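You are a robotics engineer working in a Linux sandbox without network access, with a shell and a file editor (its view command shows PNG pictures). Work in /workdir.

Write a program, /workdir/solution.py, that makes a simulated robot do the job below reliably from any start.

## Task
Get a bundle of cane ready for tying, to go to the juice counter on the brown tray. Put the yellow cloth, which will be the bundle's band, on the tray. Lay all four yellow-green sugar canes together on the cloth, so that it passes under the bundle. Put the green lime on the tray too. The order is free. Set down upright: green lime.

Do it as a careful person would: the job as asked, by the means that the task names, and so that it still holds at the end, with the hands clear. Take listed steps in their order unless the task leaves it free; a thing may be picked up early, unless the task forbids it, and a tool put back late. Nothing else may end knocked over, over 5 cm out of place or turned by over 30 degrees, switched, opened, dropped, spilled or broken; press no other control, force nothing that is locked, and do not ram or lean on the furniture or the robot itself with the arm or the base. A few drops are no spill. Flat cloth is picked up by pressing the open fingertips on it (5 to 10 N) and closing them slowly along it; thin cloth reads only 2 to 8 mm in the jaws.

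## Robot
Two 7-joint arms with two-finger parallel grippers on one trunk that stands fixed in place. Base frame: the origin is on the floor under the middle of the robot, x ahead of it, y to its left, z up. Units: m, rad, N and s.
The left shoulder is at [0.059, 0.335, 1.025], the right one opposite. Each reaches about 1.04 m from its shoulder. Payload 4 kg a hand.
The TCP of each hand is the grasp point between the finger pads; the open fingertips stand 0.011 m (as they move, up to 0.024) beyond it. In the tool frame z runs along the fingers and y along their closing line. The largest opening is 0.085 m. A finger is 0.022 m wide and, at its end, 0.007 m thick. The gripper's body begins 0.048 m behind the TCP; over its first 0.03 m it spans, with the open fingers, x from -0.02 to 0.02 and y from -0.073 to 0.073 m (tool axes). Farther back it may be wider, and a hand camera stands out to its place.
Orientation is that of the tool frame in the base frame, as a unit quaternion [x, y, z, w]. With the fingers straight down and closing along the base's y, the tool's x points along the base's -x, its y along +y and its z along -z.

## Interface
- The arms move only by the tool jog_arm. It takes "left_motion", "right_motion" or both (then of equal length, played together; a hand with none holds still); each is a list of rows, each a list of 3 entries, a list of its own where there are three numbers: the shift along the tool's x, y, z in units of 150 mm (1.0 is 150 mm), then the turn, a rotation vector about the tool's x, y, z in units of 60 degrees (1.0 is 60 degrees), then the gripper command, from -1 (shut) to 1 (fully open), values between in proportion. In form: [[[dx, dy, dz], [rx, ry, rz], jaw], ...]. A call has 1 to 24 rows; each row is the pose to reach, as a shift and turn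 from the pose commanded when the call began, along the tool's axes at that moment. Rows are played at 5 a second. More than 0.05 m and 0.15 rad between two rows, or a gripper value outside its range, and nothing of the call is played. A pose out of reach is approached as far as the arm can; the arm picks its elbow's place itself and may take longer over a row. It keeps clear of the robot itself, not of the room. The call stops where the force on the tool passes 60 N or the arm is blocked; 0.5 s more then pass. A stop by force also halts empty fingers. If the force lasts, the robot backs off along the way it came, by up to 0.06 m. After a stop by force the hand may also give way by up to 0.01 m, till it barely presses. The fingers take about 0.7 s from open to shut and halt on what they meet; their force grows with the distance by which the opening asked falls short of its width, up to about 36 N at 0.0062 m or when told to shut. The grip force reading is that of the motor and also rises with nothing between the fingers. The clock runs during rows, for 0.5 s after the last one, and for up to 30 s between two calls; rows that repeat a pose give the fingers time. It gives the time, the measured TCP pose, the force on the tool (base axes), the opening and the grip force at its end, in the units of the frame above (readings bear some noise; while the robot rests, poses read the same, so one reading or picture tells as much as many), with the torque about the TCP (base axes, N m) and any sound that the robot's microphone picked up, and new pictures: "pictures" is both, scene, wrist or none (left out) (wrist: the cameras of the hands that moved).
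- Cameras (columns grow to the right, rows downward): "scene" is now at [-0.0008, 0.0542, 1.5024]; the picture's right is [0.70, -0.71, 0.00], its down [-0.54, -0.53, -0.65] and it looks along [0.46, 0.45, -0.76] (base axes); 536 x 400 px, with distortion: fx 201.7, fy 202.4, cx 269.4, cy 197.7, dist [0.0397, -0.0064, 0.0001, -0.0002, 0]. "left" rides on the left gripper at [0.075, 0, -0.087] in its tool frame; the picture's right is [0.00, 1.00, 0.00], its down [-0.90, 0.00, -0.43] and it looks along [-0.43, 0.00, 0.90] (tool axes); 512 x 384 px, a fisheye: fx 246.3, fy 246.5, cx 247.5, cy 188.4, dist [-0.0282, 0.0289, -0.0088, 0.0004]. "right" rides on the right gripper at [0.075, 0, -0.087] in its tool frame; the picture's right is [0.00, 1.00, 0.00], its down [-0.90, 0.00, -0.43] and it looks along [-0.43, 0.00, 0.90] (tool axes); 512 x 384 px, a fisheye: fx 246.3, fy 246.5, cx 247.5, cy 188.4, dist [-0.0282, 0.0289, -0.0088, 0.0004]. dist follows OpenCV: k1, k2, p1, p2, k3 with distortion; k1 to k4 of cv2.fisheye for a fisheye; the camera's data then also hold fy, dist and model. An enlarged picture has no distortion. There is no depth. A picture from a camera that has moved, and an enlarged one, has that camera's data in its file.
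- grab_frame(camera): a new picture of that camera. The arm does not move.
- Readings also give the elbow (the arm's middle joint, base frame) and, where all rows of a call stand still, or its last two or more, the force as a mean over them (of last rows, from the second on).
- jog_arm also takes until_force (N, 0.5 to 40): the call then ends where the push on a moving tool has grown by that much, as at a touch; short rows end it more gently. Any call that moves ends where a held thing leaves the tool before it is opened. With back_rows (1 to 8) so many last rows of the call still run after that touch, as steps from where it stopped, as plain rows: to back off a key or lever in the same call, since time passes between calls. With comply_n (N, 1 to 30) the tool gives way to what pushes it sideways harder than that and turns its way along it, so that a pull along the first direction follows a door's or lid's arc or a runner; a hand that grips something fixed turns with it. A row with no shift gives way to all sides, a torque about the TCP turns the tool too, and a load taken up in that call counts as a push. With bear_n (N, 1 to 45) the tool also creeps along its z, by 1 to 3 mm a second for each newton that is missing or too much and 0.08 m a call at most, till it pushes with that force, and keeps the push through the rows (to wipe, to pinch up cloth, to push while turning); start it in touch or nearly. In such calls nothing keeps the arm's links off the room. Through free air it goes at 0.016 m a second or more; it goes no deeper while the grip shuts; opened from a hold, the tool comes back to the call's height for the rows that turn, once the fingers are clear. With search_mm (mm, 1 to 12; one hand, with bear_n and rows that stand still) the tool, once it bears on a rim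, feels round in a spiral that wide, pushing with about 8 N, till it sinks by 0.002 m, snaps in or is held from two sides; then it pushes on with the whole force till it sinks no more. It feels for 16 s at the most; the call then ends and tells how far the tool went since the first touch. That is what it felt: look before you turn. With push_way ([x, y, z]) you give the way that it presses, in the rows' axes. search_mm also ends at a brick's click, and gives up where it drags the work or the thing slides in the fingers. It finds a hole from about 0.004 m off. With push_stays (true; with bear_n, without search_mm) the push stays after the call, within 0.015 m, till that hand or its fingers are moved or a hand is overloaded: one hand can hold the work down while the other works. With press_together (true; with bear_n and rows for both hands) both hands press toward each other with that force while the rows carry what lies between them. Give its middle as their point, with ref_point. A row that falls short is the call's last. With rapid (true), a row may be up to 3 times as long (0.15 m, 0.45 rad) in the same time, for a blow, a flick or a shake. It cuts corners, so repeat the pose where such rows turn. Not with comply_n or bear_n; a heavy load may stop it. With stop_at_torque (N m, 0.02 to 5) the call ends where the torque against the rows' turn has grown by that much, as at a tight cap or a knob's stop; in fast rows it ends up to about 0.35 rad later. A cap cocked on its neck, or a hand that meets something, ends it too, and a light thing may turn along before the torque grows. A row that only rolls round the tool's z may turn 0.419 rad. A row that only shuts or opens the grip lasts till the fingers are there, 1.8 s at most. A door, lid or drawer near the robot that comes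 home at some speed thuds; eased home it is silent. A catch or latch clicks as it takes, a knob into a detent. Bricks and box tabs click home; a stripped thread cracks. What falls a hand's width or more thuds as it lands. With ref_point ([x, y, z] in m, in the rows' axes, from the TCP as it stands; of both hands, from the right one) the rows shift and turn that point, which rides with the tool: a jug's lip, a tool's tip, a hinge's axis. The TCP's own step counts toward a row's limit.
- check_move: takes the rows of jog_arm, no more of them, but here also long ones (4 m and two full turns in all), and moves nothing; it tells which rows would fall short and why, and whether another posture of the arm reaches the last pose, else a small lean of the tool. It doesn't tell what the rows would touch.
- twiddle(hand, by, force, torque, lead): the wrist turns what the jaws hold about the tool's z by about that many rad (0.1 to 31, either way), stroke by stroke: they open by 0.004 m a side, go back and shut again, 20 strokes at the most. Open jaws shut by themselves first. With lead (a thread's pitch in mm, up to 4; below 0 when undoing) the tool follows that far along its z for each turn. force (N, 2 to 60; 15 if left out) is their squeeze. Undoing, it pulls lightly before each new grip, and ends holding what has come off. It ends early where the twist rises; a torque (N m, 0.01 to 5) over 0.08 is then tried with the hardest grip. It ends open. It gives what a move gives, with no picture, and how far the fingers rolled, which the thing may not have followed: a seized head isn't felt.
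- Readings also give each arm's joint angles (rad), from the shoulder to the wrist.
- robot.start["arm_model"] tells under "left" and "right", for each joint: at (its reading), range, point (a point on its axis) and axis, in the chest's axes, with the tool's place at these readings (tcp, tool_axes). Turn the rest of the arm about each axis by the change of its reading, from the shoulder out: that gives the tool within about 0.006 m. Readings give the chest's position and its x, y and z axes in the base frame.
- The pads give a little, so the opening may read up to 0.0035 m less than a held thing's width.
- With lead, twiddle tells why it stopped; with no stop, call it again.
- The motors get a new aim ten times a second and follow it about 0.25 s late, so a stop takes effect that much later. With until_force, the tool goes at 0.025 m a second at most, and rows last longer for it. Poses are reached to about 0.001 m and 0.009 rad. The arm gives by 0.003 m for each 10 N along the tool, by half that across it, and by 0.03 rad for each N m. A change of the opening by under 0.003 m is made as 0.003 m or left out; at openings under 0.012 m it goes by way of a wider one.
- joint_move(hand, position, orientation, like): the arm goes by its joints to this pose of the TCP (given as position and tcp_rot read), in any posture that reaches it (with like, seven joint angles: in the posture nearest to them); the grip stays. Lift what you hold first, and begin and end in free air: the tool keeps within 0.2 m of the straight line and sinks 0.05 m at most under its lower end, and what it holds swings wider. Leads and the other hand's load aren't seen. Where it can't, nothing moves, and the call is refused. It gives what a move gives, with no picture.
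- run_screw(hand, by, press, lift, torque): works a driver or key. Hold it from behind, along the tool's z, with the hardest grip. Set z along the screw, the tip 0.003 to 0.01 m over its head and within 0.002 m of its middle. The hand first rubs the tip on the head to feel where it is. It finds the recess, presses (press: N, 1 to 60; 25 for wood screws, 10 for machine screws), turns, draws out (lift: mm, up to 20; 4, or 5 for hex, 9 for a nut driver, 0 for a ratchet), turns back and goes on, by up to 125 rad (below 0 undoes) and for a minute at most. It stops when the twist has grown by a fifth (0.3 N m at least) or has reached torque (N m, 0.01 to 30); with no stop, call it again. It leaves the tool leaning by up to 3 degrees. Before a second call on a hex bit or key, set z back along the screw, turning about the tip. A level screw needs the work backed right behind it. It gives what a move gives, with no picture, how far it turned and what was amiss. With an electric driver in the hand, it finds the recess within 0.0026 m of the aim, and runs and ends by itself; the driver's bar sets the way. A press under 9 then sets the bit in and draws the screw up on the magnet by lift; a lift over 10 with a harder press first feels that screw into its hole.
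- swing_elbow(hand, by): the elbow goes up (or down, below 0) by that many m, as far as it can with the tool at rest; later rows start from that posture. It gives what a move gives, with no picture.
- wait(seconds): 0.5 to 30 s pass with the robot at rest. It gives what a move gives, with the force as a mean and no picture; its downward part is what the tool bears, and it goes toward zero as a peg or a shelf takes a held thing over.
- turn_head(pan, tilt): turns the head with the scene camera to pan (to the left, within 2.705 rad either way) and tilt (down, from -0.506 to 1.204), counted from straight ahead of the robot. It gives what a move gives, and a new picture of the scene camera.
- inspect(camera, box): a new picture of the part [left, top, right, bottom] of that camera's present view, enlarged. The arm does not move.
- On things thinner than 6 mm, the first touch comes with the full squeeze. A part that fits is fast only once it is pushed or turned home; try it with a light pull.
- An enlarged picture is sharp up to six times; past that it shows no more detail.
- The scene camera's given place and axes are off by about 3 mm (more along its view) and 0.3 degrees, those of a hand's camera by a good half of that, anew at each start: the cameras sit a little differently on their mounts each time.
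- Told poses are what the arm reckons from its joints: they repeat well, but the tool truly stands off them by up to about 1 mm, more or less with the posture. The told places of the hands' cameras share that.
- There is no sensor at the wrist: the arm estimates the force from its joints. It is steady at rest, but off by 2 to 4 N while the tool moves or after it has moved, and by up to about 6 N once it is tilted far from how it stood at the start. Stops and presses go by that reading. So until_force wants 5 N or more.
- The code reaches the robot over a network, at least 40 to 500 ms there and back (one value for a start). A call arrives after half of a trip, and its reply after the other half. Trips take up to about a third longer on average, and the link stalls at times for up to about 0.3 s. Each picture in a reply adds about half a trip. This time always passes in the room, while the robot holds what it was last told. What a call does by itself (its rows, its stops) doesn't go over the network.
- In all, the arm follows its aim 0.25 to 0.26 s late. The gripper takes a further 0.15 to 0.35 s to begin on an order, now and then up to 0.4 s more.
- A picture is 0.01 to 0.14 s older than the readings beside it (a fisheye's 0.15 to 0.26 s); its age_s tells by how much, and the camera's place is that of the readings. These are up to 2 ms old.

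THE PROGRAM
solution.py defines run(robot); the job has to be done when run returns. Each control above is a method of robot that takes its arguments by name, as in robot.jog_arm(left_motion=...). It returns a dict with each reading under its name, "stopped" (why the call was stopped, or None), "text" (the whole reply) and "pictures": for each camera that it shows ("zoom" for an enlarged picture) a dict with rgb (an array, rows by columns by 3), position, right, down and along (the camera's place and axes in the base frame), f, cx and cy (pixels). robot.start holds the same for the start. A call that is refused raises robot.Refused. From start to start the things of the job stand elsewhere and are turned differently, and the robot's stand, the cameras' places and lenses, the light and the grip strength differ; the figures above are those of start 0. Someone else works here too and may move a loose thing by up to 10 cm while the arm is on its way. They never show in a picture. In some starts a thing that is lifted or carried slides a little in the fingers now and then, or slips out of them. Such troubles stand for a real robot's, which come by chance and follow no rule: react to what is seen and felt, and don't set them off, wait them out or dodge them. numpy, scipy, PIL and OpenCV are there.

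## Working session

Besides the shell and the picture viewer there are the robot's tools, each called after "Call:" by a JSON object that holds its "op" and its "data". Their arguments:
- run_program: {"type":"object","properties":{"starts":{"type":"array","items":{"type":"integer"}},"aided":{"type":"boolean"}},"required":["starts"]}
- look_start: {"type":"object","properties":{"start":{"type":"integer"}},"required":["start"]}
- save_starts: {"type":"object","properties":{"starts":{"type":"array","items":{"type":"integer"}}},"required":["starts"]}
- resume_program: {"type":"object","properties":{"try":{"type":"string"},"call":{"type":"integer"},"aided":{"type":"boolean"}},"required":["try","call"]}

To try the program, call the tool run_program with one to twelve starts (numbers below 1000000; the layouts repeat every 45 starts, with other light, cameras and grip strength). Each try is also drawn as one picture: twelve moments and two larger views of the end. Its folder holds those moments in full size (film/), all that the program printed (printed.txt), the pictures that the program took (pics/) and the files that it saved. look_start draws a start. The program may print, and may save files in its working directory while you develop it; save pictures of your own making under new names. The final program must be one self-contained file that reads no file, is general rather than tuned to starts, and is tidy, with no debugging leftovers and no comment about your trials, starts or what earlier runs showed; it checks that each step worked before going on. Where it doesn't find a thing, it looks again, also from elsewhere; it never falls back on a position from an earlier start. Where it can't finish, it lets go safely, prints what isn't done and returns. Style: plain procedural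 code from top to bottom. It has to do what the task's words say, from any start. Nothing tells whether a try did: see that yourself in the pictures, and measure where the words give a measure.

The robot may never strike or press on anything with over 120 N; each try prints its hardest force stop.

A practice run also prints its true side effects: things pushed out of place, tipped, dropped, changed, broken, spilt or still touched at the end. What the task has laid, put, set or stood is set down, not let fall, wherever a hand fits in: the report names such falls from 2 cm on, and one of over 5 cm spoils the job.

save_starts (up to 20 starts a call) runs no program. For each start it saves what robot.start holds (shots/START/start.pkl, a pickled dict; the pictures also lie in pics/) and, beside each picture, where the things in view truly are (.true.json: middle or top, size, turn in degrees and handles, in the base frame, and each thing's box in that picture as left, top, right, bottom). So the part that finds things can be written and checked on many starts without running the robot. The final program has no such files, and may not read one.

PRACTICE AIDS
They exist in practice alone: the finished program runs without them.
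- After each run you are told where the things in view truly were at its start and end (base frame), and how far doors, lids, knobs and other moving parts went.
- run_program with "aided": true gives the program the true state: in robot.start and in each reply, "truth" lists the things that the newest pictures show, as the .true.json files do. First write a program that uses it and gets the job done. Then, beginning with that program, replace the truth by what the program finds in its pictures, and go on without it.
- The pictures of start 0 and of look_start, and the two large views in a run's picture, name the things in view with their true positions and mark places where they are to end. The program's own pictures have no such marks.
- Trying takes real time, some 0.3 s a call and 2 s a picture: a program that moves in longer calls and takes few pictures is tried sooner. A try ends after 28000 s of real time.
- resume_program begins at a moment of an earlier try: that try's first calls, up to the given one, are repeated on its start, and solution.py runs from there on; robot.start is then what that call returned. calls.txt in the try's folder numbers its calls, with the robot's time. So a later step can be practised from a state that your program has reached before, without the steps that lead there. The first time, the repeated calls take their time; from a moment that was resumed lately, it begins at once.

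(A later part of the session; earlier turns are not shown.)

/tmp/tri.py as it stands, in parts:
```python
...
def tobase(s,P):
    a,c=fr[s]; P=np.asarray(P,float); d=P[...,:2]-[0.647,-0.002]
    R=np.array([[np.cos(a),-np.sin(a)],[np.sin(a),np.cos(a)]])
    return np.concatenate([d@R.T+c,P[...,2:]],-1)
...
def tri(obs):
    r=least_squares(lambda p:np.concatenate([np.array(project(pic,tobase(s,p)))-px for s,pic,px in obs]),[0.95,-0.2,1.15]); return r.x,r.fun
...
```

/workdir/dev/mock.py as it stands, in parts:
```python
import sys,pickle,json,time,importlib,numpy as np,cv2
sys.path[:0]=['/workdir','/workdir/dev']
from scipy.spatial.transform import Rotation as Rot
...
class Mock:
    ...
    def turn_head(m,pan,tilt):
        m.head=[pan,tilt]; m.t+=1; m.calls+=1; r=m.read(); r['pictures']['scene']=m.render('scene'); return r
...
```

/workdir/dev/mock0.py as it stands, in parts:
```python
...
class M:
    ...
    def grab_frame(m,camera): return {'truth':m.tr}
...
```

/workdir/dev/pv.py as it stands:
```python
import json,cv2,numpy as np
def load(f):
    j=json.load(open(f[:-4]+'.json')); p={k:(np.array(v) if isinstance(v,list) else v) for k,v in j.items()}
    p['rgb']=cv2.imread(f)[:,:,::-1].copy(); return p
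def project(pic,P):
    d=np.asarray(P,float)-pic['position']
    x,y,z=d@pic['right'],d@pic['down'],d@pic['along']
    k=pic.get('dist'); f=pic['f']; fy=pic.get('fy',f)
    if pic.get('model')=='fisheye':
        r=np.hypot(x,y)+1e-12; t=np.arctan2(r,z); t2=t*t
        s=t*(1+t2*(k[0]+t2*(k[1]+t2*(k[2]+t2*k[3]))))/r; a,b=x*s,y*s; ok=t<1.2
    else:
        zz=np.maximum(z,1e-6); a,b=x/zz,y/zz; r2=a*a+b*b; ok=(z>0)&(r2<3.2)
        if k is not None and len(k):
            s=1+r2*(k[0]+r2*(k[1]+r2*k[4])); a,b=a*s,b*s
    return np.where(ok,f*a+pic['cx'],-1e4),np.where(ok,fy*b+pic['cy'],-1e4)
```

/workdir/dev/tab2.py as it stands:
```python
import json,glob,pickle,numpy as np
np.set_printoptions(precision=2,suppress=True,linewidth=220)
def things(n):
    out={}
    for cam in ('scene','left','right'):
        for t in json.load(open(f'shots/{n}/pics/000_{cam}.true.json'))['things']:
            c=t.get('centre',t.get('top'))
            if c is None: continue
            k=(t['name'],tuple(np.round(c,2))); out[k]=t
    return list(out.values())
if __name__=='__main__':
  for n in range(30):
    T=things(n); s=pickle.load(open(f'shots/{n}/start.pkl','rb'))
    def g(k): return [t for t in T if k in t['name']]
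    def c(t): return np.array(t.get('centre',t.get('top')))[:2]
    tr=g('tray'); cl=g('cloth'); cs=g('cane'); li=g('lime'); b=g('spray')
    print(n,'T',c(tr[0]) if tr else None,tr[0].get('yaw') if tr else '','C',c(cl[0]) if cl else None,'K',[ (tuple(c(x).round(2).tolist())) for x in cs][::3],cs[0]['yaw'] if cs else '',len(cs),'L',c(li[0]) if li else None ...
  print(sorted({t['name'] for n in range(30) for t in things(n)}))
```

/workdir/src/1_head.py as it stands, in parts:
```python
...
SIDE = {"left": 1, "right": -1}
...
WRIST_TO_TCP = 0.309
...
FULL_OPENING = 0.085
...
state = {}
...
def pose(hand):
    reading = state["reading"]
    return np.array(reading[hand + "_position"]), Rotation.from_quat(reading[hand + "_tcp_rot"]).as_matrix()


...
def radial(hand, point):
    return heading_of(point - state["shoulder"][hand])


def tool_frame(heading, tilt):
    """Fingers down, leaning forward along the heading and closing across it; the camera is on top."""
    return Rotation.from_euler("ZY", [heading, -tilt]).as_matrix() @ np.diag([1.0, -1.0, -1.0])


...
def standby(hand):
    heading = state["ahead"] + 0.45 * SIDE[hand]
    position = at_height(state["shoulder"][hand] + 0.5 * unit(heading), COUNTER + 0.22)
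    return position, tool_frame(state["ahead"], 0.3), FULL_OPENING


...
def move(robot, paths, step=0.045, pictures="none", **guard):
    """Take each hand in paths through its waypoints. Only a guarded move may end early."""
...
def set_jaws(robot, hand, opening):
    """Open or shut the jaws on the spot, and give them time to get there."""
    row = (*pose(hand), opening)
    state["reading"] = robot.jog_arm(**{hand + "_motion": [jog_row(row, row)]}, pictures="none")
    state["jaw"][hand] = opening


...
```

```bash
cd /workdir && sed -n 20,62p dev/e5.py; for s in 0 15 28 3 4 8; do echo == $s; head -8 runs/008_start$s/printed.txt | cut -c1-220; done; cat runs/009_start4/calls.txt | head -20 | tr '\n' ';'; grep -v '#' runs/009_start4/log.txt | head -20 | cut -c1-80
```

```text
    return upd(r)
def run(robot):
    upd(note(robot.start)); h='left'
    var={0.3621:(1,0.04),0.4321:(1,0.08),0.3636:(-1,0.05),0.459:(1,0.06),0.356:(1,0.12),0.4522:(-1,0.09)}[robot.start['left_position'][0]]; print('variant',var)
    cs=canes(robot.start); c=np.array(K['cloth']['centre']); home=at(c,0.9)
    yaw=ang(c-SH[h])
    r=upd(approach(robot,h,[(*view(h,home+unit(yaw)*0.08,yaw,0.6,0.48),0.04)],pics='both'))
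    r=upd(robot.grab_frame(camera='left'))
    T=np.array(K['serving']['centre']); rad=ang(T-SH[h]); ty=np.radians(K['serving']['yaw'])
    a=rad+wrap(ty-rad,np.pi/2); A,B=unit(a),unit(a+np.pi/2); longb=abs(wrap(a-ty,np.pi))<0.8
    print('tray',T,K['serving']['yaw'],'a',a,'short along a',longb)
    goal=at(T-B*0.06 if longb else T+A*0.04,0.904)
    cor=sorted(map(np.array,K['cloth']['own_corners']),key=lambda x:np.linalg.norm(x-T))[:2]; cor.sort(key=lambda x:x@A*var[0]); k=cor[0]
    dg=ang(k-c); g=at(k-unit(dg)*0.03,0.902); y0=yaw+wrap(dg+np.pi/2-yaw,np.pi); w=0.03
    R=frame(y0,tilt_for(h,[g+UP*0.03],y0))
    r=go(robot,left=[(tip_tcp(g+UP*0.06,R,w),R,w)],pics='wrist')
    r=go(robot,left=[(tip_tcp(g+UP*0.012,R,w),R,w)])
    r=go(robot,left=[(tip_tcp(g-UP*0.012,R,w),R,w,0.005)],until_force=5,hold=0); show(h,'touch')
    p=pose(h)[0]
    r=go(robot,left=[(p,R,x) for x in (0.02,0.01,0)],bear_n=7,hold=0); show(h,'pinch')
    end=at((T-B*0.03 if longb else goal)+B*0.125,0.912); y1=a
    def wp(f,z):
        x=at(g+(end-g)*f,z); return (*leaned(h,x,frame(y0+(y1-y0)*min(1,f*1.3),0.15)),0,0.025)
    r=go(robot,left=[wp(0,0.902+var[1]),wp(0.3,0.902+var[1])],pics='wrist'); cl(r,'a')
    r=go(robot,left=[wp(0.65,0.93),wp(1,0.912)]); show(h,'end')
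    p,R=pose(h)
    r=upd(go(robot,left=[(p,R,0.04),(p,R,0.04),(p+0.04*UP,R,0.04),(*view(h,at(T,0.9),a,0.44,0.33),0.085)],pics='wrist')); cl(r,'dragged')
    c=np.array(K['cloth']['centre']); oc=np.array(K['cloth']['own_corners'])
    cy=np.angle(np.sum(((oc[:,0]-c[0])+1j*(oc[:,1]-c[1]))**4))/4+np.pi/4
    turn=wrap(a-cy,np.pi/2); y0=rad-turn/2; y1=rad+turn/2; print('turn',turn)
    t=max(tilt_for(h,[c+UP*0.03],y0),tilt_for(h,[goal+UP*0.03],y1)); R=frame(y0,t); w=0.085
    r=go(robot,left=[(tip_tcp(at(c,0.92),R,w),R,w)])
    r=go(robot,left=[(tip_tcp(at(c,0.895),R,w),R,w,0.005)],until_force=5,hold=0); show(h,'touch')
    z=pose(h)[0][2]; R1=frame(y1,t)
    path=[(at(tip_tcp(c+(goal-c)*f,frame(y0+turn*f,t),w),z),frame(y0+turn*f,t),w) for f in np.linspace(0.1,1,10)]
    r=go(robot,left=path,bear_n=5,hold=0); show(h,'turned')
    p,R=pose(h)
    r=upd(go(robot,left=[(p+0.04*UP,R,w),(*view(h,at(T,0.9),a,0.44,0.33),0.085)],pics='wrist')); cl(r,'turned'); print(K['serving'])
    # lime
    L=np.array(K['lime']['centre']); spot=at(T+B*0.125+A*(0.06 if np.linalg.norm((T-SH[h])[:2])<0.7 else -0.06) if longb else T-A*0.14+B*0.05,0.93)
    if tilt_for(h,[L+UP*0.04],ang(L-SH[h]))>0.95:
        o='right'; d=at(home,0.926); y=ang(L-SH[o]); y2=ang(d-SH[o])
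        fetch(robot,o,L,y,max(tilt_for(o,[L+UP*0.04],y,0.4),tilt_for(o,[d+UP*0.04],y2)),0.07,0.03,0.013,d,y2,0.066,'lime'); L=np.array(K['lime']['centre']); L=L if np.linalg.norm(L-d)<0.15 else d
== 0
variant (1, 0.04)
tray [0.226 0.707 0.909] -135.0 a 0.7853981633974485 short along a True
stopped stopped in row 4 (left hand): the force on the tool changed by as much as was asked; the commanded pose now li
touch t 13.6 left [0.3303 0.4552 0.9262] F [-1.0, -0.9, 1.7] open 0.0305 q [-0.2  0.1  0.1  2.2  0.2  0.8 -1.4]
pinch t 22.1 left [0.3311 0.4555 0.9267] F [1.7, -0.5, 6.3] open 0.0019 q [-0.2  0.1  0.1  2.2  0.2  0.8 -1.4]
a 24.7 [0.375, 0.488, 0.909] [[0.26, 0.548], [0.292, 0.368], [0.506, 0.421], [0.408, 0.604]] 0.946 0.81
end t 28.1 left [0.1572 0.7726 0.9382] F [0.0, -1.0, 0.4] open 0.0019 q [-1.1  0.4  0.5  1.8 -0.4  0.9  0.9]
dragged 31.2 [0.225, 0.667, 0.907] [[0.132, 0.785], [0.108, 0.597], [0.32, 0.558], [0.283, 0.628]] 0.928 0.77
== 15
variant (1, 0.12)
tray [0.66  0.34  0.909] 180.0 a 1.196959198423997e-16 short along a True
stopped stopped in row 4 (left hand): the force on the tool changed by as much as was asked; the commanded pose now li
touch t 12.3 left [0.5546 0.0883 0.9262] F [-1.9, 2.5, 1.3] open 0.03 q [ 0.8  0.7  0.4  1.4 -0.1  1.1 -1.1]
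pinch t 14.2 left [0.5563 0.0877 0.9265] F [-1.3, 1.3, 7.3] open 0.002 q [ 0.8  0.7  0.4  1.4 -0.1  1.1 -1.1]
a 17.2 [0.593, 0.107, 0.928] [[0.573, 0.207], [0.454, 0.131], [0.605, -0.029], [0.691, 0.139]] 1.021 0.69
end t 20.6 left [0.6572 0.4355 0.9362] F [-0.8, 1.8, -1.1] open 0.002 q [-0.1  0.7  0.2  1.2 -0.2  1.1  0.3]
dragged 23.6 [0.62, 0.316, 0.908] [[0.656, 0.424], [0.487, 0.355], [0.604, 0.173], [0.637, 0.247]] 0.928 0.76
== 28
variant (-1, 0.09)
tray [0.66  0.29  0.909] -180.0 a -2.7755575615628914e-17 short along a True
stopped stopped in row 4 (left hand): the force on the tool changed by as much as was asked; the commanded pose now li
touch t 12.8 left [0.7312 0.0377 0.9268] F [1.1, 0.3, 0.6] open 0.0299 q [ 0.4  1.   0.   0.6 -0.1  1.3  0.4]
pinch t 19.4 left [0.7334 0.0374 0.9272] F [-0.2, 0.3, 6.1] open 0.0025 q [ 0.4  1.   0.   0.7 -0.1  1.3  0.4]
a 22.3 [0.694, 0.068, 0.921] [[0.541, 0.106], [0.657, -0.074], [0.842, 0.044], [0.714, 0.153]] 0.994 0.86
end t 25.7 left [0.6548 0.3848 0.9376] F [0.5, -1.6, 0.0] open 0.0025 q [-0.   0.7  0.2  1.3 -0.1  1.1  0.2]
dragged 28.9 [0.666, 0.279, 0.905] [[0.513, 0.273], [0.667, 0.124], [0.81, 0.285], [0.65, 0.418]] 0.922 1.0
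== 3
variant (1, 0.08)
tray [0.71  0.34  0.909] 180.0 a 7.806255641895632e-17 short along a True
stopped stopped in row 5 (left hand): the force on the tool changed by as much as was asked; the commanded pose now li
touch t 12.2 left [0.6051 0.0876 0.9265] F [-1.3, -0.1, 2.3] open 0.0296 q [ 0.6  0.7  0.2  1.2 -0.   1.2 -1.2]
pinch t 22.9 left [0.6055 0.0879 0.9268] F [0.2, -1.3, 7.0] open 0.0023 q [ 0.6  0.7  0.2  1.2 -0.   1.2 -1.2]
a 25.6 [0.66, 0.093, 0.914] [[0.624, 0.2], [0.51, 0.08], [0.687, -0.051], [0.801, 0.132]] 0.98 0.91
end t 28.8 left [0.7062 0.4355 0.9361] F [-1.2, -1.6, 1.9] open 0.0021 q [-0.2  0.8  0.   1.  -0.   1.2  0.2]
dragged 31.8 [0.673, 0.315, 0.906] [[0.704, 0.463], [0.531, 0.361], [0.632, 0.17], [0.821, 0.278]] 0.921 1.0
== 4
variant (-1, 0.05)
Traceback (most recent call last):
  File "solution.py", line 107, in run
    T=np.array(K['serving']['centre']); rad=ang(T-SH[h]); ty=np.radians(K['serving']['yaw'])
== 8
variant (1, 0.06)
Traceback (most recent call last):
  File "solution.py", line 107, in run
    T=np.array(K['serving']['centre']); rad=ang(T-SH[h]); ty=np.radians(K['serving']['yaw'])
1 5.3 s jog_arm;2 6.5 s jog_arm;3 7.6 s turn_head;4 11.3 s jog_arm;5 14.2 s jog_arm;6 17.4 s jog_arm;7 20.0 s jog_arm;8 22.9 s jog_arm;9 26.0 s jog_arm;10 28.7 s jog_arm;11 31.5 s jog_arm;12 34.6 s jog_arm;13 36.0 s jog_arm;14 37.7 s jog_arm;15 44.7 s jog_arm;16 49.8 s jog_arm;17 51.2 s jog_arm;18 53.4 s jog_arm;19 55.8 s jog_arm;20 57.4 s jog_arm;1 5.3 search<look_at_tray l p=[0.456, 0.616, 1.122] w=0.0851 F=[-1.0, 0.5, 0.6] 
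2 6.5 search<look_at_tray l p=[0.46, 0.638, 1.12] w=0.0851 F=[-1.7, 0.8, -0.2] q
3 7.6 search<look_at_tray<g 
4 11.3 look_at_tray<g l p=[0.562, 0.345, 1.128] w=0.0851 F=[-0.3, 0.9, 0.4] q=[0
5 14.2 look<draw_cloth l p=[0.606, 0.024, 1.09] w=0.0851 F=[-1.2, 0.0, -0.6] q=[
6 17.4 look<draw_cloth l p=[0.56, 0.064, 0.99] w=0.0304 F=[-1.3, -0.5, 0.1] q=[0
7 20.0 look_at_tray<g l p=[0.558, 0.349, 1.128] w=0.0851 F=[-0.4, 0.3, 0.3] q=[0
8 22.9 look<draw_cloth l p=[0.613, 0.034, 1.09] w=0.0851 F=[-1.2, -0.3, 0.1] q=[
9 26.0 look<draw_cloth l p=[0.559, 0.065, 0.99] w=0.0301 F=[-1.3, -0.9, 0.5] q=[
10 28.7 look_at_tray<g l p=[0.558, 0.347, 1.13] w=0.0851 F=[-2.0, -0.2, -0.2] q=
11 31.5 look<draw_cloth l p=[0.613, 0.035, 1.09] w=0.0851 F=[-0.2, -0.2, -0.5] q
12 34.6 look<draw_cloth l p=[0.557, 0.072, 0.991] w=0.0304 F=[-0.7, -0.5, -0.2] 
13 36.0 press_on<draw_cloth l p=[0.564, 0.079, 0.939] w=0.0304 F=[-0.7, 0.6, 0.1
14 37.7 lower<press_on l p=[0.566, 0.078, 0.926] w=0.0304 F=[-1.8, -0.7, -0.2] q
15 44.7 draw_cloth<place_cloth l p=[0.566, 0.079, 0.926] w=0.0020 F=[-1.2, 1.4, 
16 49.8 draw_cloth<place_cloth l p=[0.582, 0.443, 0.934] w=0.0020 F=[-1.4, 0.1, 
17 51.2 set_jaws<draw_cloth<place_cloth l p=[0.582, 0.443, 0.934] w=0.0400 F=[-1
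18 53.4 look_at_tray<g l p=[0.559, 0.348, 1.128] w=0.0851 F=[-1.1, 0.4, 0.2] q=[
19 55.8 press_on<slide l p=[0.54, 0.31, 0.932] w=0.0851 F=[-1.3, -0.3, 0.4] q=[0
20 57.4 lower<press_on l p=[0.541, 0.31, 0.917] w=0.0851 F=[-1.0, 0.6, 0.5] q=[0
```

```bash
cd /workdir && cp solution.py dev/solution_009.py && cat > dev/e6.py <<'E'
def jm(robot, hand, wp, like=None, tag=''):
    if like is None:
        like=[-SIDE[hand]*radial(hand, wp[0]-WRIST_TO_TCP*wp[1][:,2]),0.5,0,1.4,0,1.0,0]
    try:
        r=state['reading']=robot.joint_move(hand=hand,position=list(map(float,wp[0])),orientation=Rotation.from_matrix(wp[1]).as_quat().tolist(),like=list(map(float,like)))
        print(tag,hand,r['t'],np.round(pose(hand)[0]-wp[0],4),np.round(r[hand+'_joint angles'],2),r['stopped'],'|',r['text'][:160].replace('\n',' '))
    except robot.Refused as e: print(tag,'refused',e)
def run(robot):
    start=robot.start
    shoulders = {hand: np.add(start["chest position"], start["arm_model"][hand]["point"][1]) for hand in SIDE}
    state.update(reading=start, shoulder=shoulders, ahead=start["head pan, tilt"][0], cast={}, jaw=dict.fromkeys(SIDE, FULL_OPENING))
    for h in SIDE: jm(robot,h,standby(h),tag='standby')
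    robot.turn_head(pan=0.0,tilt=0.53)
    x=np.array([0.5,0,0.866]); z=np.array([0,1.,0]); R=np.column_stack([x,np.cross(z,x),z])
    jm(robot,'right',(np.array([0.55,0.12,1.2]),R),tag='side')
    robot.grab_frame(camera='scene'); robot.inspect(camera='scene',box=[200,140,360,260])
    set_jaws(robot,'right',0.068)
    R2=R@Rotation.from_rotvec([0,0,np.pi/2]).as_matrix()
    if R2[0,0]>0: R2=R@Rotation.from_rotvec([0,0,-np.pi/2]).as_matrix()
    move(robot,{'right':[(np.array([0.55,0.12,1.2]),R2,0.068)]})
    robot.inspect(camera='scene',box=[200,140,360,260]); print(pose('right'))
    jm(robot,'right',standby('right'),tag='back')
    jm(robot,'right',(np.array([0.78,-0.2,1.02]),tool_frame(0.17,1.2)),tag='high tilt')
    jm(robot,'right',(np.array([0.65,0.0,1.02]),tool_frame(0.5,0.3)),tag='low tilt')
    jm(robot,'right',(np.array([0.75,-0.1,1.02]),tool_frame(-0.3,1.2)),tag='high tilt off')
    jm(robot,'right',standby('right'),tag='back')
    jm(robot,'left',(np.array([0.4,0.4,1.1]),tool_frame(0.0,0.4)),tag='near')
    jm(robot,'left',(np.array([0.7,0.0,1.05]),tool_frame(0.0,0.3)),tag='cane')
    jm(robot,'left',(np.array([0.68,0.5,1.05]),tool_frame(0.2,1.1)),tag='tilted')
    move(robot,{'left':[(np.array([0.57,0.41,1.13]),tool_frame(-0.1,0.44),0.085)]}); print(state['reading']['left_joint angles'])
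    jm(robot,'left',(np.array([0.57,0.41,1.13]),tool_frame(-0.1,0.44)),tag='reset')
    jm(robot,'left',(np.array([0.55,0.41,1.2]),tool_frame(-0.1,0.44)),like=[0.7,0.3,1.3,1.5,2.5,-1.2,-2.4],tag='flip')
    jm(robot,'left',(np.array([0.55,0.41,1.2]),tool_frame(-0.1,0.44)),tag='reset')
    r=robot.swing_elbow(hand='left',by=-0.1); print(r['t'],r['left_joint angles'],r['left_elbow'])
    set_jaws(robot,'left',0.0); print([robot.wait(seconds=0.5)['left_opening'] for _ in range(6)])
E
cat src/1_head.py dev/e6.py > solution.py
```

```text
(no output)
```

Call:
{"op": "run_program", "data": {"starts": [4], "aided": true}}

```text
start 4: the program ran to its end; ended at 96 s after 29 calls; force stops 0; side effects: none; picture: runs/010_start4/film.png
truly, at the start (base frame, m): yellow wiping cloth middle [0.647, -0.002, 0.901], its own corners [[0.536, 0.112, 0.901], [0.531, -0.106, 0.902], [0.751, -0.112, 0.901], [0.756, 0.106, 0.902]], 100% lying open; tray1 top [0.623, 0.347, 0.904], turned -90.0 degrees; sugar cane middle [0.75, -0.16, 0.914], turned -90.0 degrees; sugar cane middle [0.75, -0.225, 0.914], turned -90.0 degrees; sugar cane middle [0.75, -0.29, 0.914], turned -90.0 degrees; sugar cane middle [0.75, -0.35, 0.914], turned -90.0 degrees; green lime middle [0.898, 0.088, 0.926], turned -49.0 degrees
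truly, at the end (base frame, m): yellow wiping cloth middle [0.647, -0.002, 0.901], its own corners [[0.536, 0.112, 0.901], [0.531, -0.106, 0.902], [0.751, -0.112, 0.901], [0.756, 0.106, 0.902]], 100% lying open; tray1 top [0.623, 0.347, 0.904], turned -90.0 degrees; sugar cane middle [0.75, -0.16, 0.914], turned -90.0 degrees; sugar cane middle [0.75, -0.225, 0.914], turned -90.0 degrees; sugar cane middle [0.75, -0.29, 0.914], turned -90.0 degrees; sugar cane middle [0.75, -0.35, 0.914], turned -90.0 degrees; green lime middle [0.898, 0.088, 0.926], turned -49.0 degrees; serving tray middle [0.623, 0.347, 0.909], turned -90.0 degrees; washed lettuce middle [0.595, 0.73, 0.93], turned -109.0 degrees; side plate middle [0.595, 0.73, 0.91], turned 27.0 degrees; kitchen scale tare button middle [0.869, 0.265, 0.919], slid to -0.0 (shut 0.0, open 0.002)
truly, parts that move: kitchen scale tare button slides from 0 (shut) to 2 (open) mm: -0 at the start, -0 to -0 on the way, -0 at the end; spray bottle trigger turns from 0 (shut) to 20 (open) degrees: -0 at the start, -0 to -0 on the way, -0 at the end; sanitiser dispenser button slides from 0 (shut) to 4 (open) mm: -0 at the start, -0 to -0 on the way, -0 at the end; salad spinner crank turns from 0 (shut) to 360 (open) degrees: 0 at the start, 0 to 0 on the way, 0 at the end; vegetable bench top drawer slides from 0 (shut) to 432 (open) mm: 0 at the start, 0 to 0 on the way, 0 at the end; salad spinner basket turns from 0 (shut) to 360 (open) degrees: 0 at the start, 0 to 0 on the way, 0 at the end; salad spinner lid turns from 0 (shut) to 85 (open) degrees: -0 at the start, -0 to -0 on the way, -0 at the end
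35.7 [-0.0004  0.0001 -0.0003] [ 0.21  0.6   0.04  1.83 -0.01 -0.49 -0.02] None | t: 35.7 left_position: [0.4612, 0.6372, 1.1202] left_tcp_rot: [0.984, 0.099, 0.149, -0.016] left_ft_force: [-0.9, 0.0, -0.7] left_torque: [-0.1, -0.22, -0.13] l
low tilt right 41.3 [-0.0007  0.     -0.0005] [ 0.68  0.71  0.39  0.99 -0.3   1.19  0.15] None | t: 41.3 left_position: [0.4612, 0.6372, 1.1202] left_tcp_rot: [0.984, 0.099, 0.149, -0.016] left_ft_force: [-1.9, -1.1, -0.8] left_torque: [0.07, -0.34, -0.02] 
high tilt off refused it found no way there; nothing moved
back right 45.5 [-0.0004 -0.0001  0.    ] [-0.68  0.3  -0.46  1.35 -0.    1.26  0.46] None | t: 45.5 left_position: [0.4613, 0.6372, 1.1202] left_tcp_rot: [0.984, 0.099, 0.149, -0.016] left_ft_force: [-0.4, -0.6, -0.9] left_torque: [0.02, -0.21, -0.02] 
near left 47.8 [-0.0005 -0.0002 -0.0002] [-0.4  -0.19 -0.08  1.93 -0.16  1.03  0.38] None | t: 47.8 left_position: [0.3995, 0.3998, 1.0998] left_tcp_rot: [0.98, 0.001, 0.197, -0.002] left_ft_force: [-0.5, 0.6, -0.2] left_torque: [-0.11, -0.09, -0.18] l
cane left 52.2 [-0.0004 -0.0002  0.0003] [ 0.63  0.92  0.41  0.46 -0.2   1.53 -0.44] None | t: 52.2 left_position: [0.6996, -0.0002, 1.0503] left_tcp_rot: [0.989, 0.0, 0.148, -0.003] left_ft_force: [-2.1, 0.7, 0.3] left_torque: [-0.12, -0.07, 0.03] lef
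tilted left 58.2 [-0.0002 -0.0002 -0.0001] [-0.56  0.39 -0.3   2.    0.05 -0.32  0.09] None | t: 58.2 left_position: [0.6798, 0.4998, 1.0499] left_tcp_rot: [0.85, 0.085, 0.518, -0.051] left_ft_force: [-0.7, -0.2, -0.7] left_torque: [0.0, -0.31, -0.04] le
[-0.717, 0.23, -0.614, 1.466, 0.037, 1.054, 0.234]
reset left 62.1 [-0.0001 -0.0003  0.0001] [-0.53  0.2  -0.37  1.47 -0.05  1.05  0.3 ] None | t: 62.1 left_position: [0.5699, 0.4097, 1.1301] left_tcp_rot: [0.974, -0.049, 0.219, 0.009] left_ft_force: [-0.8, -0.5, -0.3] left_torque: [0.03, -0.12, -0.08] 
flip left 72.7 [-0.0005 -0.0001 -0.0001] [ 0.73  0.26  1.35  1.34  2.6  -1.39 -2.47] None | t: 72.7 left_position: [0.5495, 0.4099, 1.1999] left_tcp_rot: [0.974, -0.049, 0.22, 0.012] left_ft_force: [-0.5, 1.3, -0.7] left_torque: [-0.19, -0.16, -0.17] l
reset left 84.1 [-0.0002  0.0003  0.0003] [-0.52  0.15 -0.32  1.3  -0.09  1.27  0.32] None | t: 84.1 left_position: [0.5498, 0.4103, 1.2003] left_tcp_rot: [0.975, -0.049, 0.219, 0.01] left_ft_force: [-1.0, -0.1, -0.3] left_torque: [-0.02, -0.25, -0.01] 
88.0 [-1.061, 0.735, -1.92, 1.288, 0.969, 1.614, -0.421] [0.1829, 0.5789, 1.3408]
[0.0, 0.0, 0.0, 0.0, 0.0, 0.0]
```

```bash
cd /workdir && cut -c1-110 runs/010_start4/printed.txt | head -9; ls runs/010_start4/pics | grep png | tr '\n' ' '; cat runs/010_start4/calls.txt | tr '\n' ';'; for f in runs/010_start4/pics/*zoom*.json; do cat $f | tr -d ' \n' | cut -c1-400; echo; done
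```

```text
standby left 6.5 [0.0002 0.0001 0.0004] [-0.94  0.28 -0.26  1.35 -0.07  1.26  0.51] None | t: 6.5 left_positio
standby right 13.6 [-0.0006  0.0002  0.0005] [-0.69  0.3  -0.47  1.35  0.01  1.26  0.45] None | t: 13.6 left_p
side right 18.3 [0.0002 0.0003 0.0001] [-0.33  1.   -1.28  1.49 -0.91  0.59  1.4 ] None | t: 18.3 left_positio
(array([0.55  , 0.1197, 1.2   ]), array([[-8.66719755e-01,  4.98791008e-01,  2.09685342e-03],
       [ 6.36258957e-04, -3.09826099e-03,  9.99994998e-01],
       [ 4.98795010e-01,  8.66716754e-01,  2.36796376e-03]]))
back right 29.9 [-0.0003  0.      0.0002] [-0.68  0.3  -0.46  1.35 -0.01  1.25  0.47] None | t: 29.9 left_posi
high tilt right 35.7 [-0.0004  0.0001 -0.0003] [ 0.21  0.6   0.04  1.83 -0.01 -0.49 -0.02] None | t: 35.7 left
low tilt right 41.3 [-0.0007  0.     -0.0005] [ 0.68  0.71  0.39  0.99 -0.3   1.19  0.15] None | t: 41.3 left_
000_left.png 000_right.png 000_scene.png 005_scene.png 007_scene.png 008_zoom.png 011_zoom.png 1 6.5 s joint_move;2 13.6 s joint_move;3 14.8 s turn_head;4 18.3 s joint_move;5 18.4 s grab_frame;6 18.4 s inspect;7 19.6 s jog_arm;8 23.0 s jog_arm;9 23.0 s inspect;10 29.9 s joint_move;11 35.7 s joint_move;12 41.3 s joint_move;13 45.5 s joint_move;14 47.8 s joint_move;15 52.2 s joint_move;16 58.2 s joint_move;17 60.6 s jog_arm;18 62.1 s joint_move;19 72.7 s joint_move;20 84.1 s joint_move;21 88.0 s swing_elbow;22 90.0 s jog_arm;23 91.0 s wait;24 92.1 s wait;25 93.2 s wait;26 94.2 s wait;27 95.3 s wait;28 96.3 s wait;{"position":[0.0343,-0.0001,1.5309],"right":[-0.0007,-1.0,0.0],"down":[-0.5059,0.0004,-0.8626],"along":[0.8626,-0.0006,-0.5059],"f":781.3,"cx":233.2,"cy":190.1,"age_s":0.041}

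{"position":[0.0343,-0.0001,1.5309],"right":[-0.0007,-1.0,0.0],"down":[-0.5059,0.0004,-0.8626],"along":[0.8626,-0.0006,-0.5059],"f":781.3,"cx":233.2,"cy":190.1,"age_s":0.045}
```

```bash
cd /workdir && cat > /tmp/prof.py <<'E'
import sys; sys.path.insert(0,'/workdir/dev')
from pv import *
x=np.array([0.5,0,0.866]); z=np.array([0,1.,0]); P=np.array([0.55,0.12,1.2])
out=[]
for f in ('008','011'):
    p=load(f'runs/010_start4/pics/{f}_zoom.png')
    S=3.0
    d=np.arange(0.04,-0.34,-0.001/S); h=np.arange(0.13,-0.10,-0.001/S)
    D,H=np.meshgrid(d,h); pts=P+D[...,None]*z+H[...,None]*x
    u,v=project(p,pts); im=cv2.remap(p['rgb'],u.astype(np.float32),v.astype(np.float32),cv2.INTER_CUBIC)[:,:,::-1].copy()
    im=np.clip(255*(im/255.)**0.7,0,255).astype(np.uint8)
    for k in range(-32,5,2):
        c=int((0.04-k/100)*1000*S); cv2.line(im,(c,0),(c,im.shape[0]),(0,0,255) if k%10==0 else (0,200,200),1); cv2.putText(im,str(k),(c+2,12),0,.45,(255,0,255),1)
    for k in range(-10,13,2):
        r=int((0.13-k/100)*1000*S); cv2.line(im,(0,r),(im.shape[1],r),(0,0,255) if k%10==0 else (0,200,200),1); cv2.putText(im,str(k),(2,r-2),0,.45,(255,0,255),1)
    out.append(im)
cv2.imwrite('/tmp/m.png',np.vstack(out))
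E
python3 /tmp/prof.py
```

```text
(no output)
```

View /tmp/m.png

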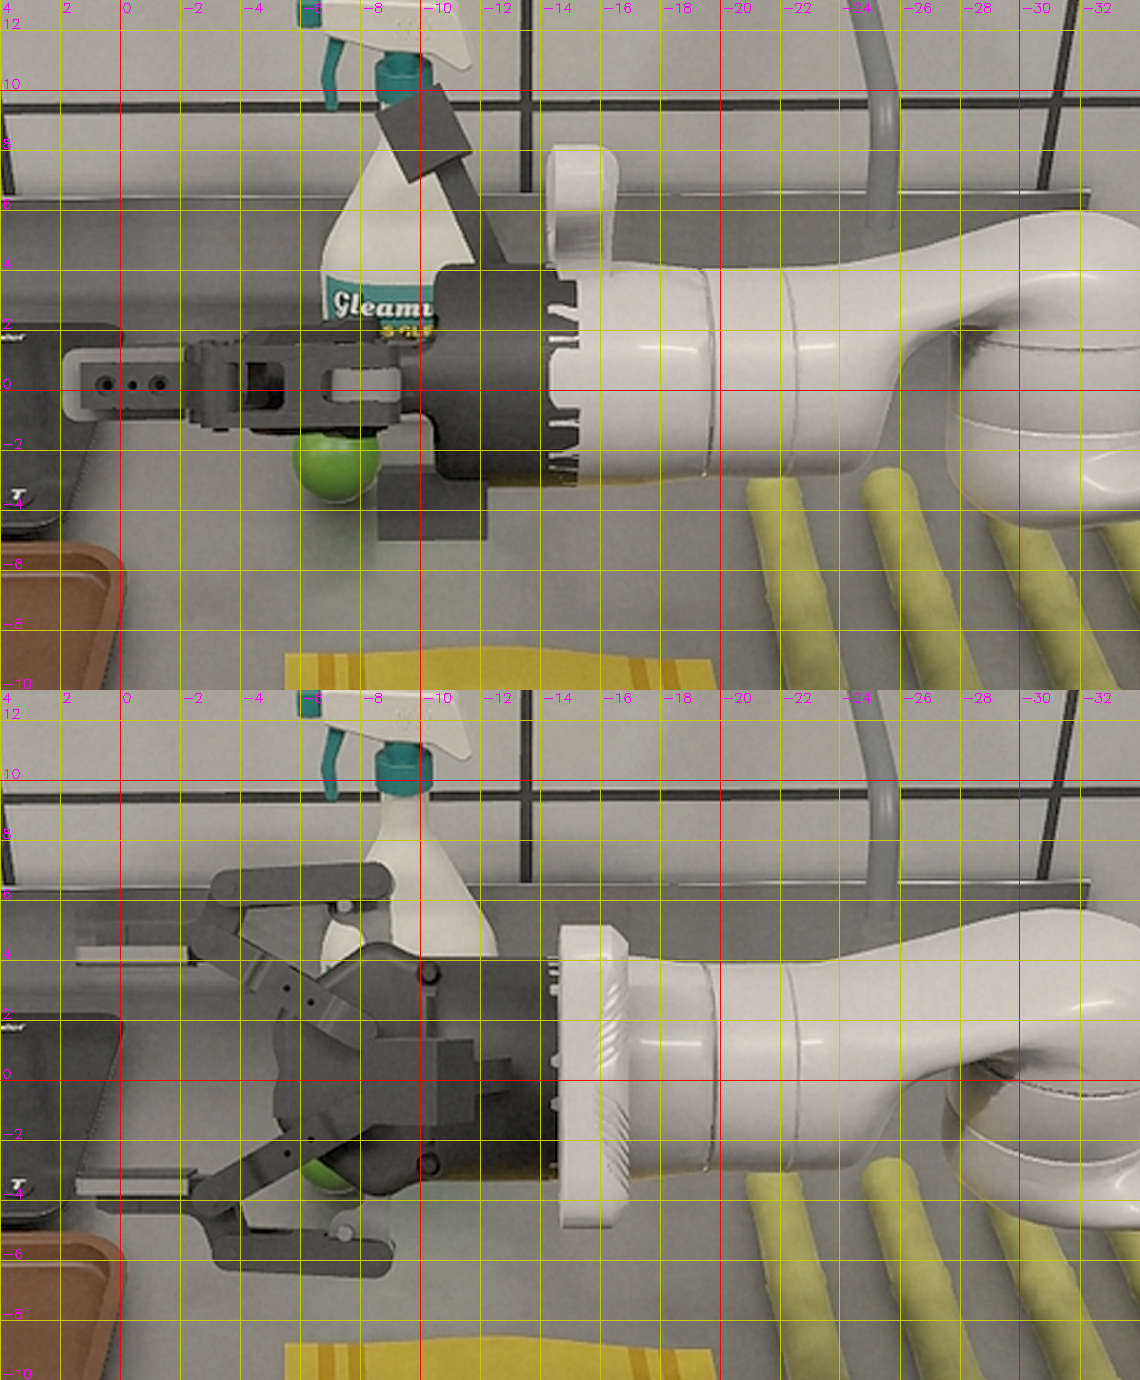

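```bash
cd /workdir && cat >> /tmp/tri.py <<'E'
print('---')
def green(p,box):
    im=p['rgb'].astype(float)[box[1]:box[3],box[0]:box[2]]; g=np.log(im[...,0]+6)-np.log(im[...,1]+6)
    n,l,st,c=cv2.connectedComponentsWithStats(cv2.morphologyEx((g<-0.25).astype(np.uint8),cv2.MORPH_CLOSE,np.ones((3,3),np.uint8)))
    out=[]
    for i in range(1,n):
        if st[i,4]>30:
            h=cv2.convexHull(cv2.findNonZero((l==i).astype(np.uint8))); m=cv2.moments(h)
            out.append((m['m10']/m['m00']+box[0],m['m01']/m['m00']+box[1],st[i,4])); print(out[-1], np.median(im[l==i],axis=0))
    return out
a=green(A,(290,10,370,90)); b=green(B,(350,0,450,90)); F=load('runs/009_start20/pics/000_scene.png'); c=green(F,(350,0,430,80))
for i in (0,1): print(tri([(0,A,a[i][:2]),(2,B,b[i][:2]),(20,F,c[i][:2])]))
for px in [(100,163),(250,88),(326,66)]:
    r=least_squares(lambda p:np.array(project(D,tobase(0,[p[0],p[1],0.9])))-px,[1.1,-0.2]); print('upstand',r.x)
E
python3 /tmp/tri.py | sed -n '/---/,$p'; python3 - <<'E'
import sys,pickle; sys.path.insert(0,'/workdir/dev')
from tab2 import *
for s in range(30):
    T=things(s); st=pickle.load(open(f'shots/{s}/start.pkl','rb'))
    cl=[t for t in T if 'cloth' in t['name']][0]['centre']; ca=[t for t in T if 'cane' in t['name']][0]
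    a=np.radians(ca['yaw']+90); a=(a+np.pi/2)%np.pi-np.pi/2
    R=np.array([[np.cos(a),-np.sin(a)],[np.sin(a),np.cos(a)]])
    f=lambda p:np.r_[(np.array(p[:2])-cl[:2])@R+[0.647,-0.002],p[2:]]
    li=[t for t in T if 'lime' in t['name']][0]['centre']
    print(s,round(np.degrees(a)),'lime',f(li)[:2],'L',f(st['left_position']),'R',f(st['right_position']),'sh',f([0.059,0.335]),f([0.059,-0.335]),np.round(st['head pan, tilt'],2))
E
```

```text
---
(329.915465083404, 36.51653944020356, np.int32(554)) [45. 81. 55.]
(326.1032863849765, 61.647887323943664, np.int32(85)) [41. 75. 50.]
(397.21640331076, 26.680662151993978, np.int32(1029)) [47. 88. 65.]
(385.5157004830918, 58.32125603864734, np.int32(153)) [44. 83. 61.]
(398.46351084812625, 22.927416173570016, np.int32(708)) [41. 72. 50.]
(389.62717219589257, 52.10110584518167, np.int32(121)) [37. 67. 45.]
(array([ 1.029, -0.201,  1.419]), array([ 0.187,  0.582,  0.029,  0.394, -0.18 , -0.943]))
(array([ 1.013, -0.198,  1.344]), array([ 0.139,  0.391,  0.016,  0.37 , -0.136, -0.741]))
upstand [ 1.12  -0.005]
upstand [ 1.122 -0.256]
upstand [ 1.115 -0.399]
0 45 lime [ 0.98 -0.18] L [0.61 0.1  1.17] R [ 0.3  -0.23  1.11] sh [0.28 0.2 ] [-0.2  -0.28] [0.78 0.87]
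1 0 lime [ 0.95 -0.17] L [0.34 0.11 1.21] R [ 0.4  -0.27  1.11] sh [0.06 0.29] [ 0.06 -0.39] [0.09 0.86]
2 -45 lime [ 1.05 -0.12] L [ 0.39 -0.06  1.11] R [ 0.64 -0.35  1.21] sh [-0.1  -0.02] [ 0.38 -0.5 ] [-0.25  0.7 ]
3 0 lime [0.9  0.13] L [0.38 0.16 1.14] R [ 0.29 -0.17  1.21] sh [0.01 0.34] [ 0.01 -0.34] [0.1  0.69]
4 0 lime [0.9  0.09] L [0.36 0.1  1.18] R [ 0.33 -0.19  1.19] sh [0.06 0.34] [ 0.06 -0.34] [0.2  0.74]
5 0 lime [ 0.9  -0.03] L [0.4  0.14 1.11] R [ 0.35 -0.18  1.11] sh [0.01 0.39] [ 0.01 -0.29] [0.08 0.72]
6 0 lime [ 0.87 -0.07] L [0.36 0.12 1.15] R [ 0.34 -0.16  1.18] sh [0.06 0.34] [ 0.06 -0.34] [0.16 0.6 ]
7 0 lime [0.88 0.16] L [0.44 0.18 1.11] R [ 0.34 -0.1   1.17] sh [0.06 0.39] [ 0.06 -0.29] [0.15 0.65]
8 -45 lime [ 1.03 -0.13] L [ 0.36 -0.01  1.15] R [ 0.59 -0.33  1.17] sh [-0.14 -0.07] [ 0.33 -0.55] [-0.38  0.6 ]
9 0 lime [0.82 0.05] L [0.34 0.15 1.2 ] R [ 0.33 -0.19  1.2 ] sh [0.06 0.34] [ 0.06 -0.34] [0.08 0.74]
10 0 lime [ 0.98 -0.17] L [0.36 0.12 1.17] R [ 0.41 -0.2   1.14] sh [0.06 0.34] [ 0.06 -0.34] [0.11 0.77]
11 0 lime [ 0.89 -0.08] L [0.31 0.05 1.16] R [ 0.29 -0.21  1.21] sh [0.01 0.29] [ 0.01 -0.39] [0.22 0.7 ]
12 0 lime [0.87 0.15] L [0.41 0.15 1.11] R [ 0.41 -0.26  1.16] sh [0.06 0.29] [ 0.06 -0.39] [0.24 0.82]
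13 0 lime [0.88 0.11] L [0.43 0.12 1.11] R [ 0.36 -0.17  1.17] sh [0.06 0.29] [ 0.06 -0.39] [0.21 0.67]
14 -45 lime [ 1.06 -0.09] L [ 0.39 -0.06  1.13] R [ 0.56 -0.31  1.22] sh [-0.1  -0.02] [ 0.38 -0.5 ] [-0.23  0.83]
15 0 lime [0.99 0.16] L [0.36 0.12 1.15] R [ 0.4  -0.22  1.14] sh [0.06 0.34] [ 0.06 -0.34] [0.11 0.64]
16 0 lime [ 0.94 -0.09] L [0.44 0.14 1.13] R [ 0.41 -0.2   1.14] sh [0.06 0.34] [ 0.06 -0.34] [0.26 0.69]
17 0 lime [0.87 0.08] L [0.37 0.14 1.16] R [ 0.33 -0.12  1.2 ] sh [0.06 0.39] [ 0.06 -0.29] [0.12 0.88]
18 0 lime [0.84 0.08] L [0.42 0.15 1.13] R [ 0.35 -0.2   1.17] sh [0.06 0.29] [ 0.06 -0.39] [0.13 0.85]
19 0 lime [0.88 0.03] L [0.38 0.11 1.11] R [ 0.29 -0.21  1.19] sh [0.01 0.29] [ 0.01 -0.39] [0.06 0.65]
20 0 lime [ 0.97 -0.08] L [0.41 0.15 1.16] R [ 0.42 -0.24  1.15] sh [0.06 0.29] [ 0.06 -0.39] [0.24 0.72]
21 0 lime [ 0.85 -0.06] L [0.45 0.1  1.11] R [ 0.32 -0.2   1.2 ] sh [0.06 0.34] [ 0.06 -0.34] [0.05 0.84]
22 0 lime [ 0.99 -0.17] L [0.43 0.16 1.11] R [ 0.38 -0.26  1.17] sh [0.06 0.34] [ 0.06 -0.34] [0.11 0.79]
23 0 lime [ 0.83 -0.04] L [0.36 0.11 1.18] R [ 0.34 -0.15  1.16] sh [0.06 0.34] [ 0.06 -0.34] [0.12 0.67]
24 0 lime [0.85 0.02] L [0.43 0.12 1.11] R [ 0.34 -0.22  1.19] sh [0.06 0.29] [ 0.06 -0.39] [0.21 0.61]
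25 0 lime [0.91 0.12] L [0.31 0.07 1.16] R [ 0.37 -0.24  1.13] sh [0.01 0.29] [ 0.01 -0.39] [0.28 0.85]
26 0 lime [ 0.95 -0.06] L [0.35 0.13 1.18] R [ 0.34 -0.16  1.18] sh [0.06 0.34] [ 0.06 -0.34] [0.08 0.56]
27 0 lime [ 0.86 -0.04] L [0.36 0.09 1.15] R [ 0.33 -0.18  1.22] sh [0.06 0.34] [ 0.06 -0.34] [0.1  0.74]
28 0 lime [ 0.81 -0.09] L [0.45 0.13 1.11] R [ 0.39 -0.19  1.15] sh [0.06 0.39] [ 0.06 -0.29] [0.07 0.78]
29 0 lime [ 0.93 -0.09] L [0.43 0.12 1.11] R [ 0.34 -0.22  1.17] sh [0.06 0.29] [ 0.06 -0.39] [0.18 0.7 ]
```

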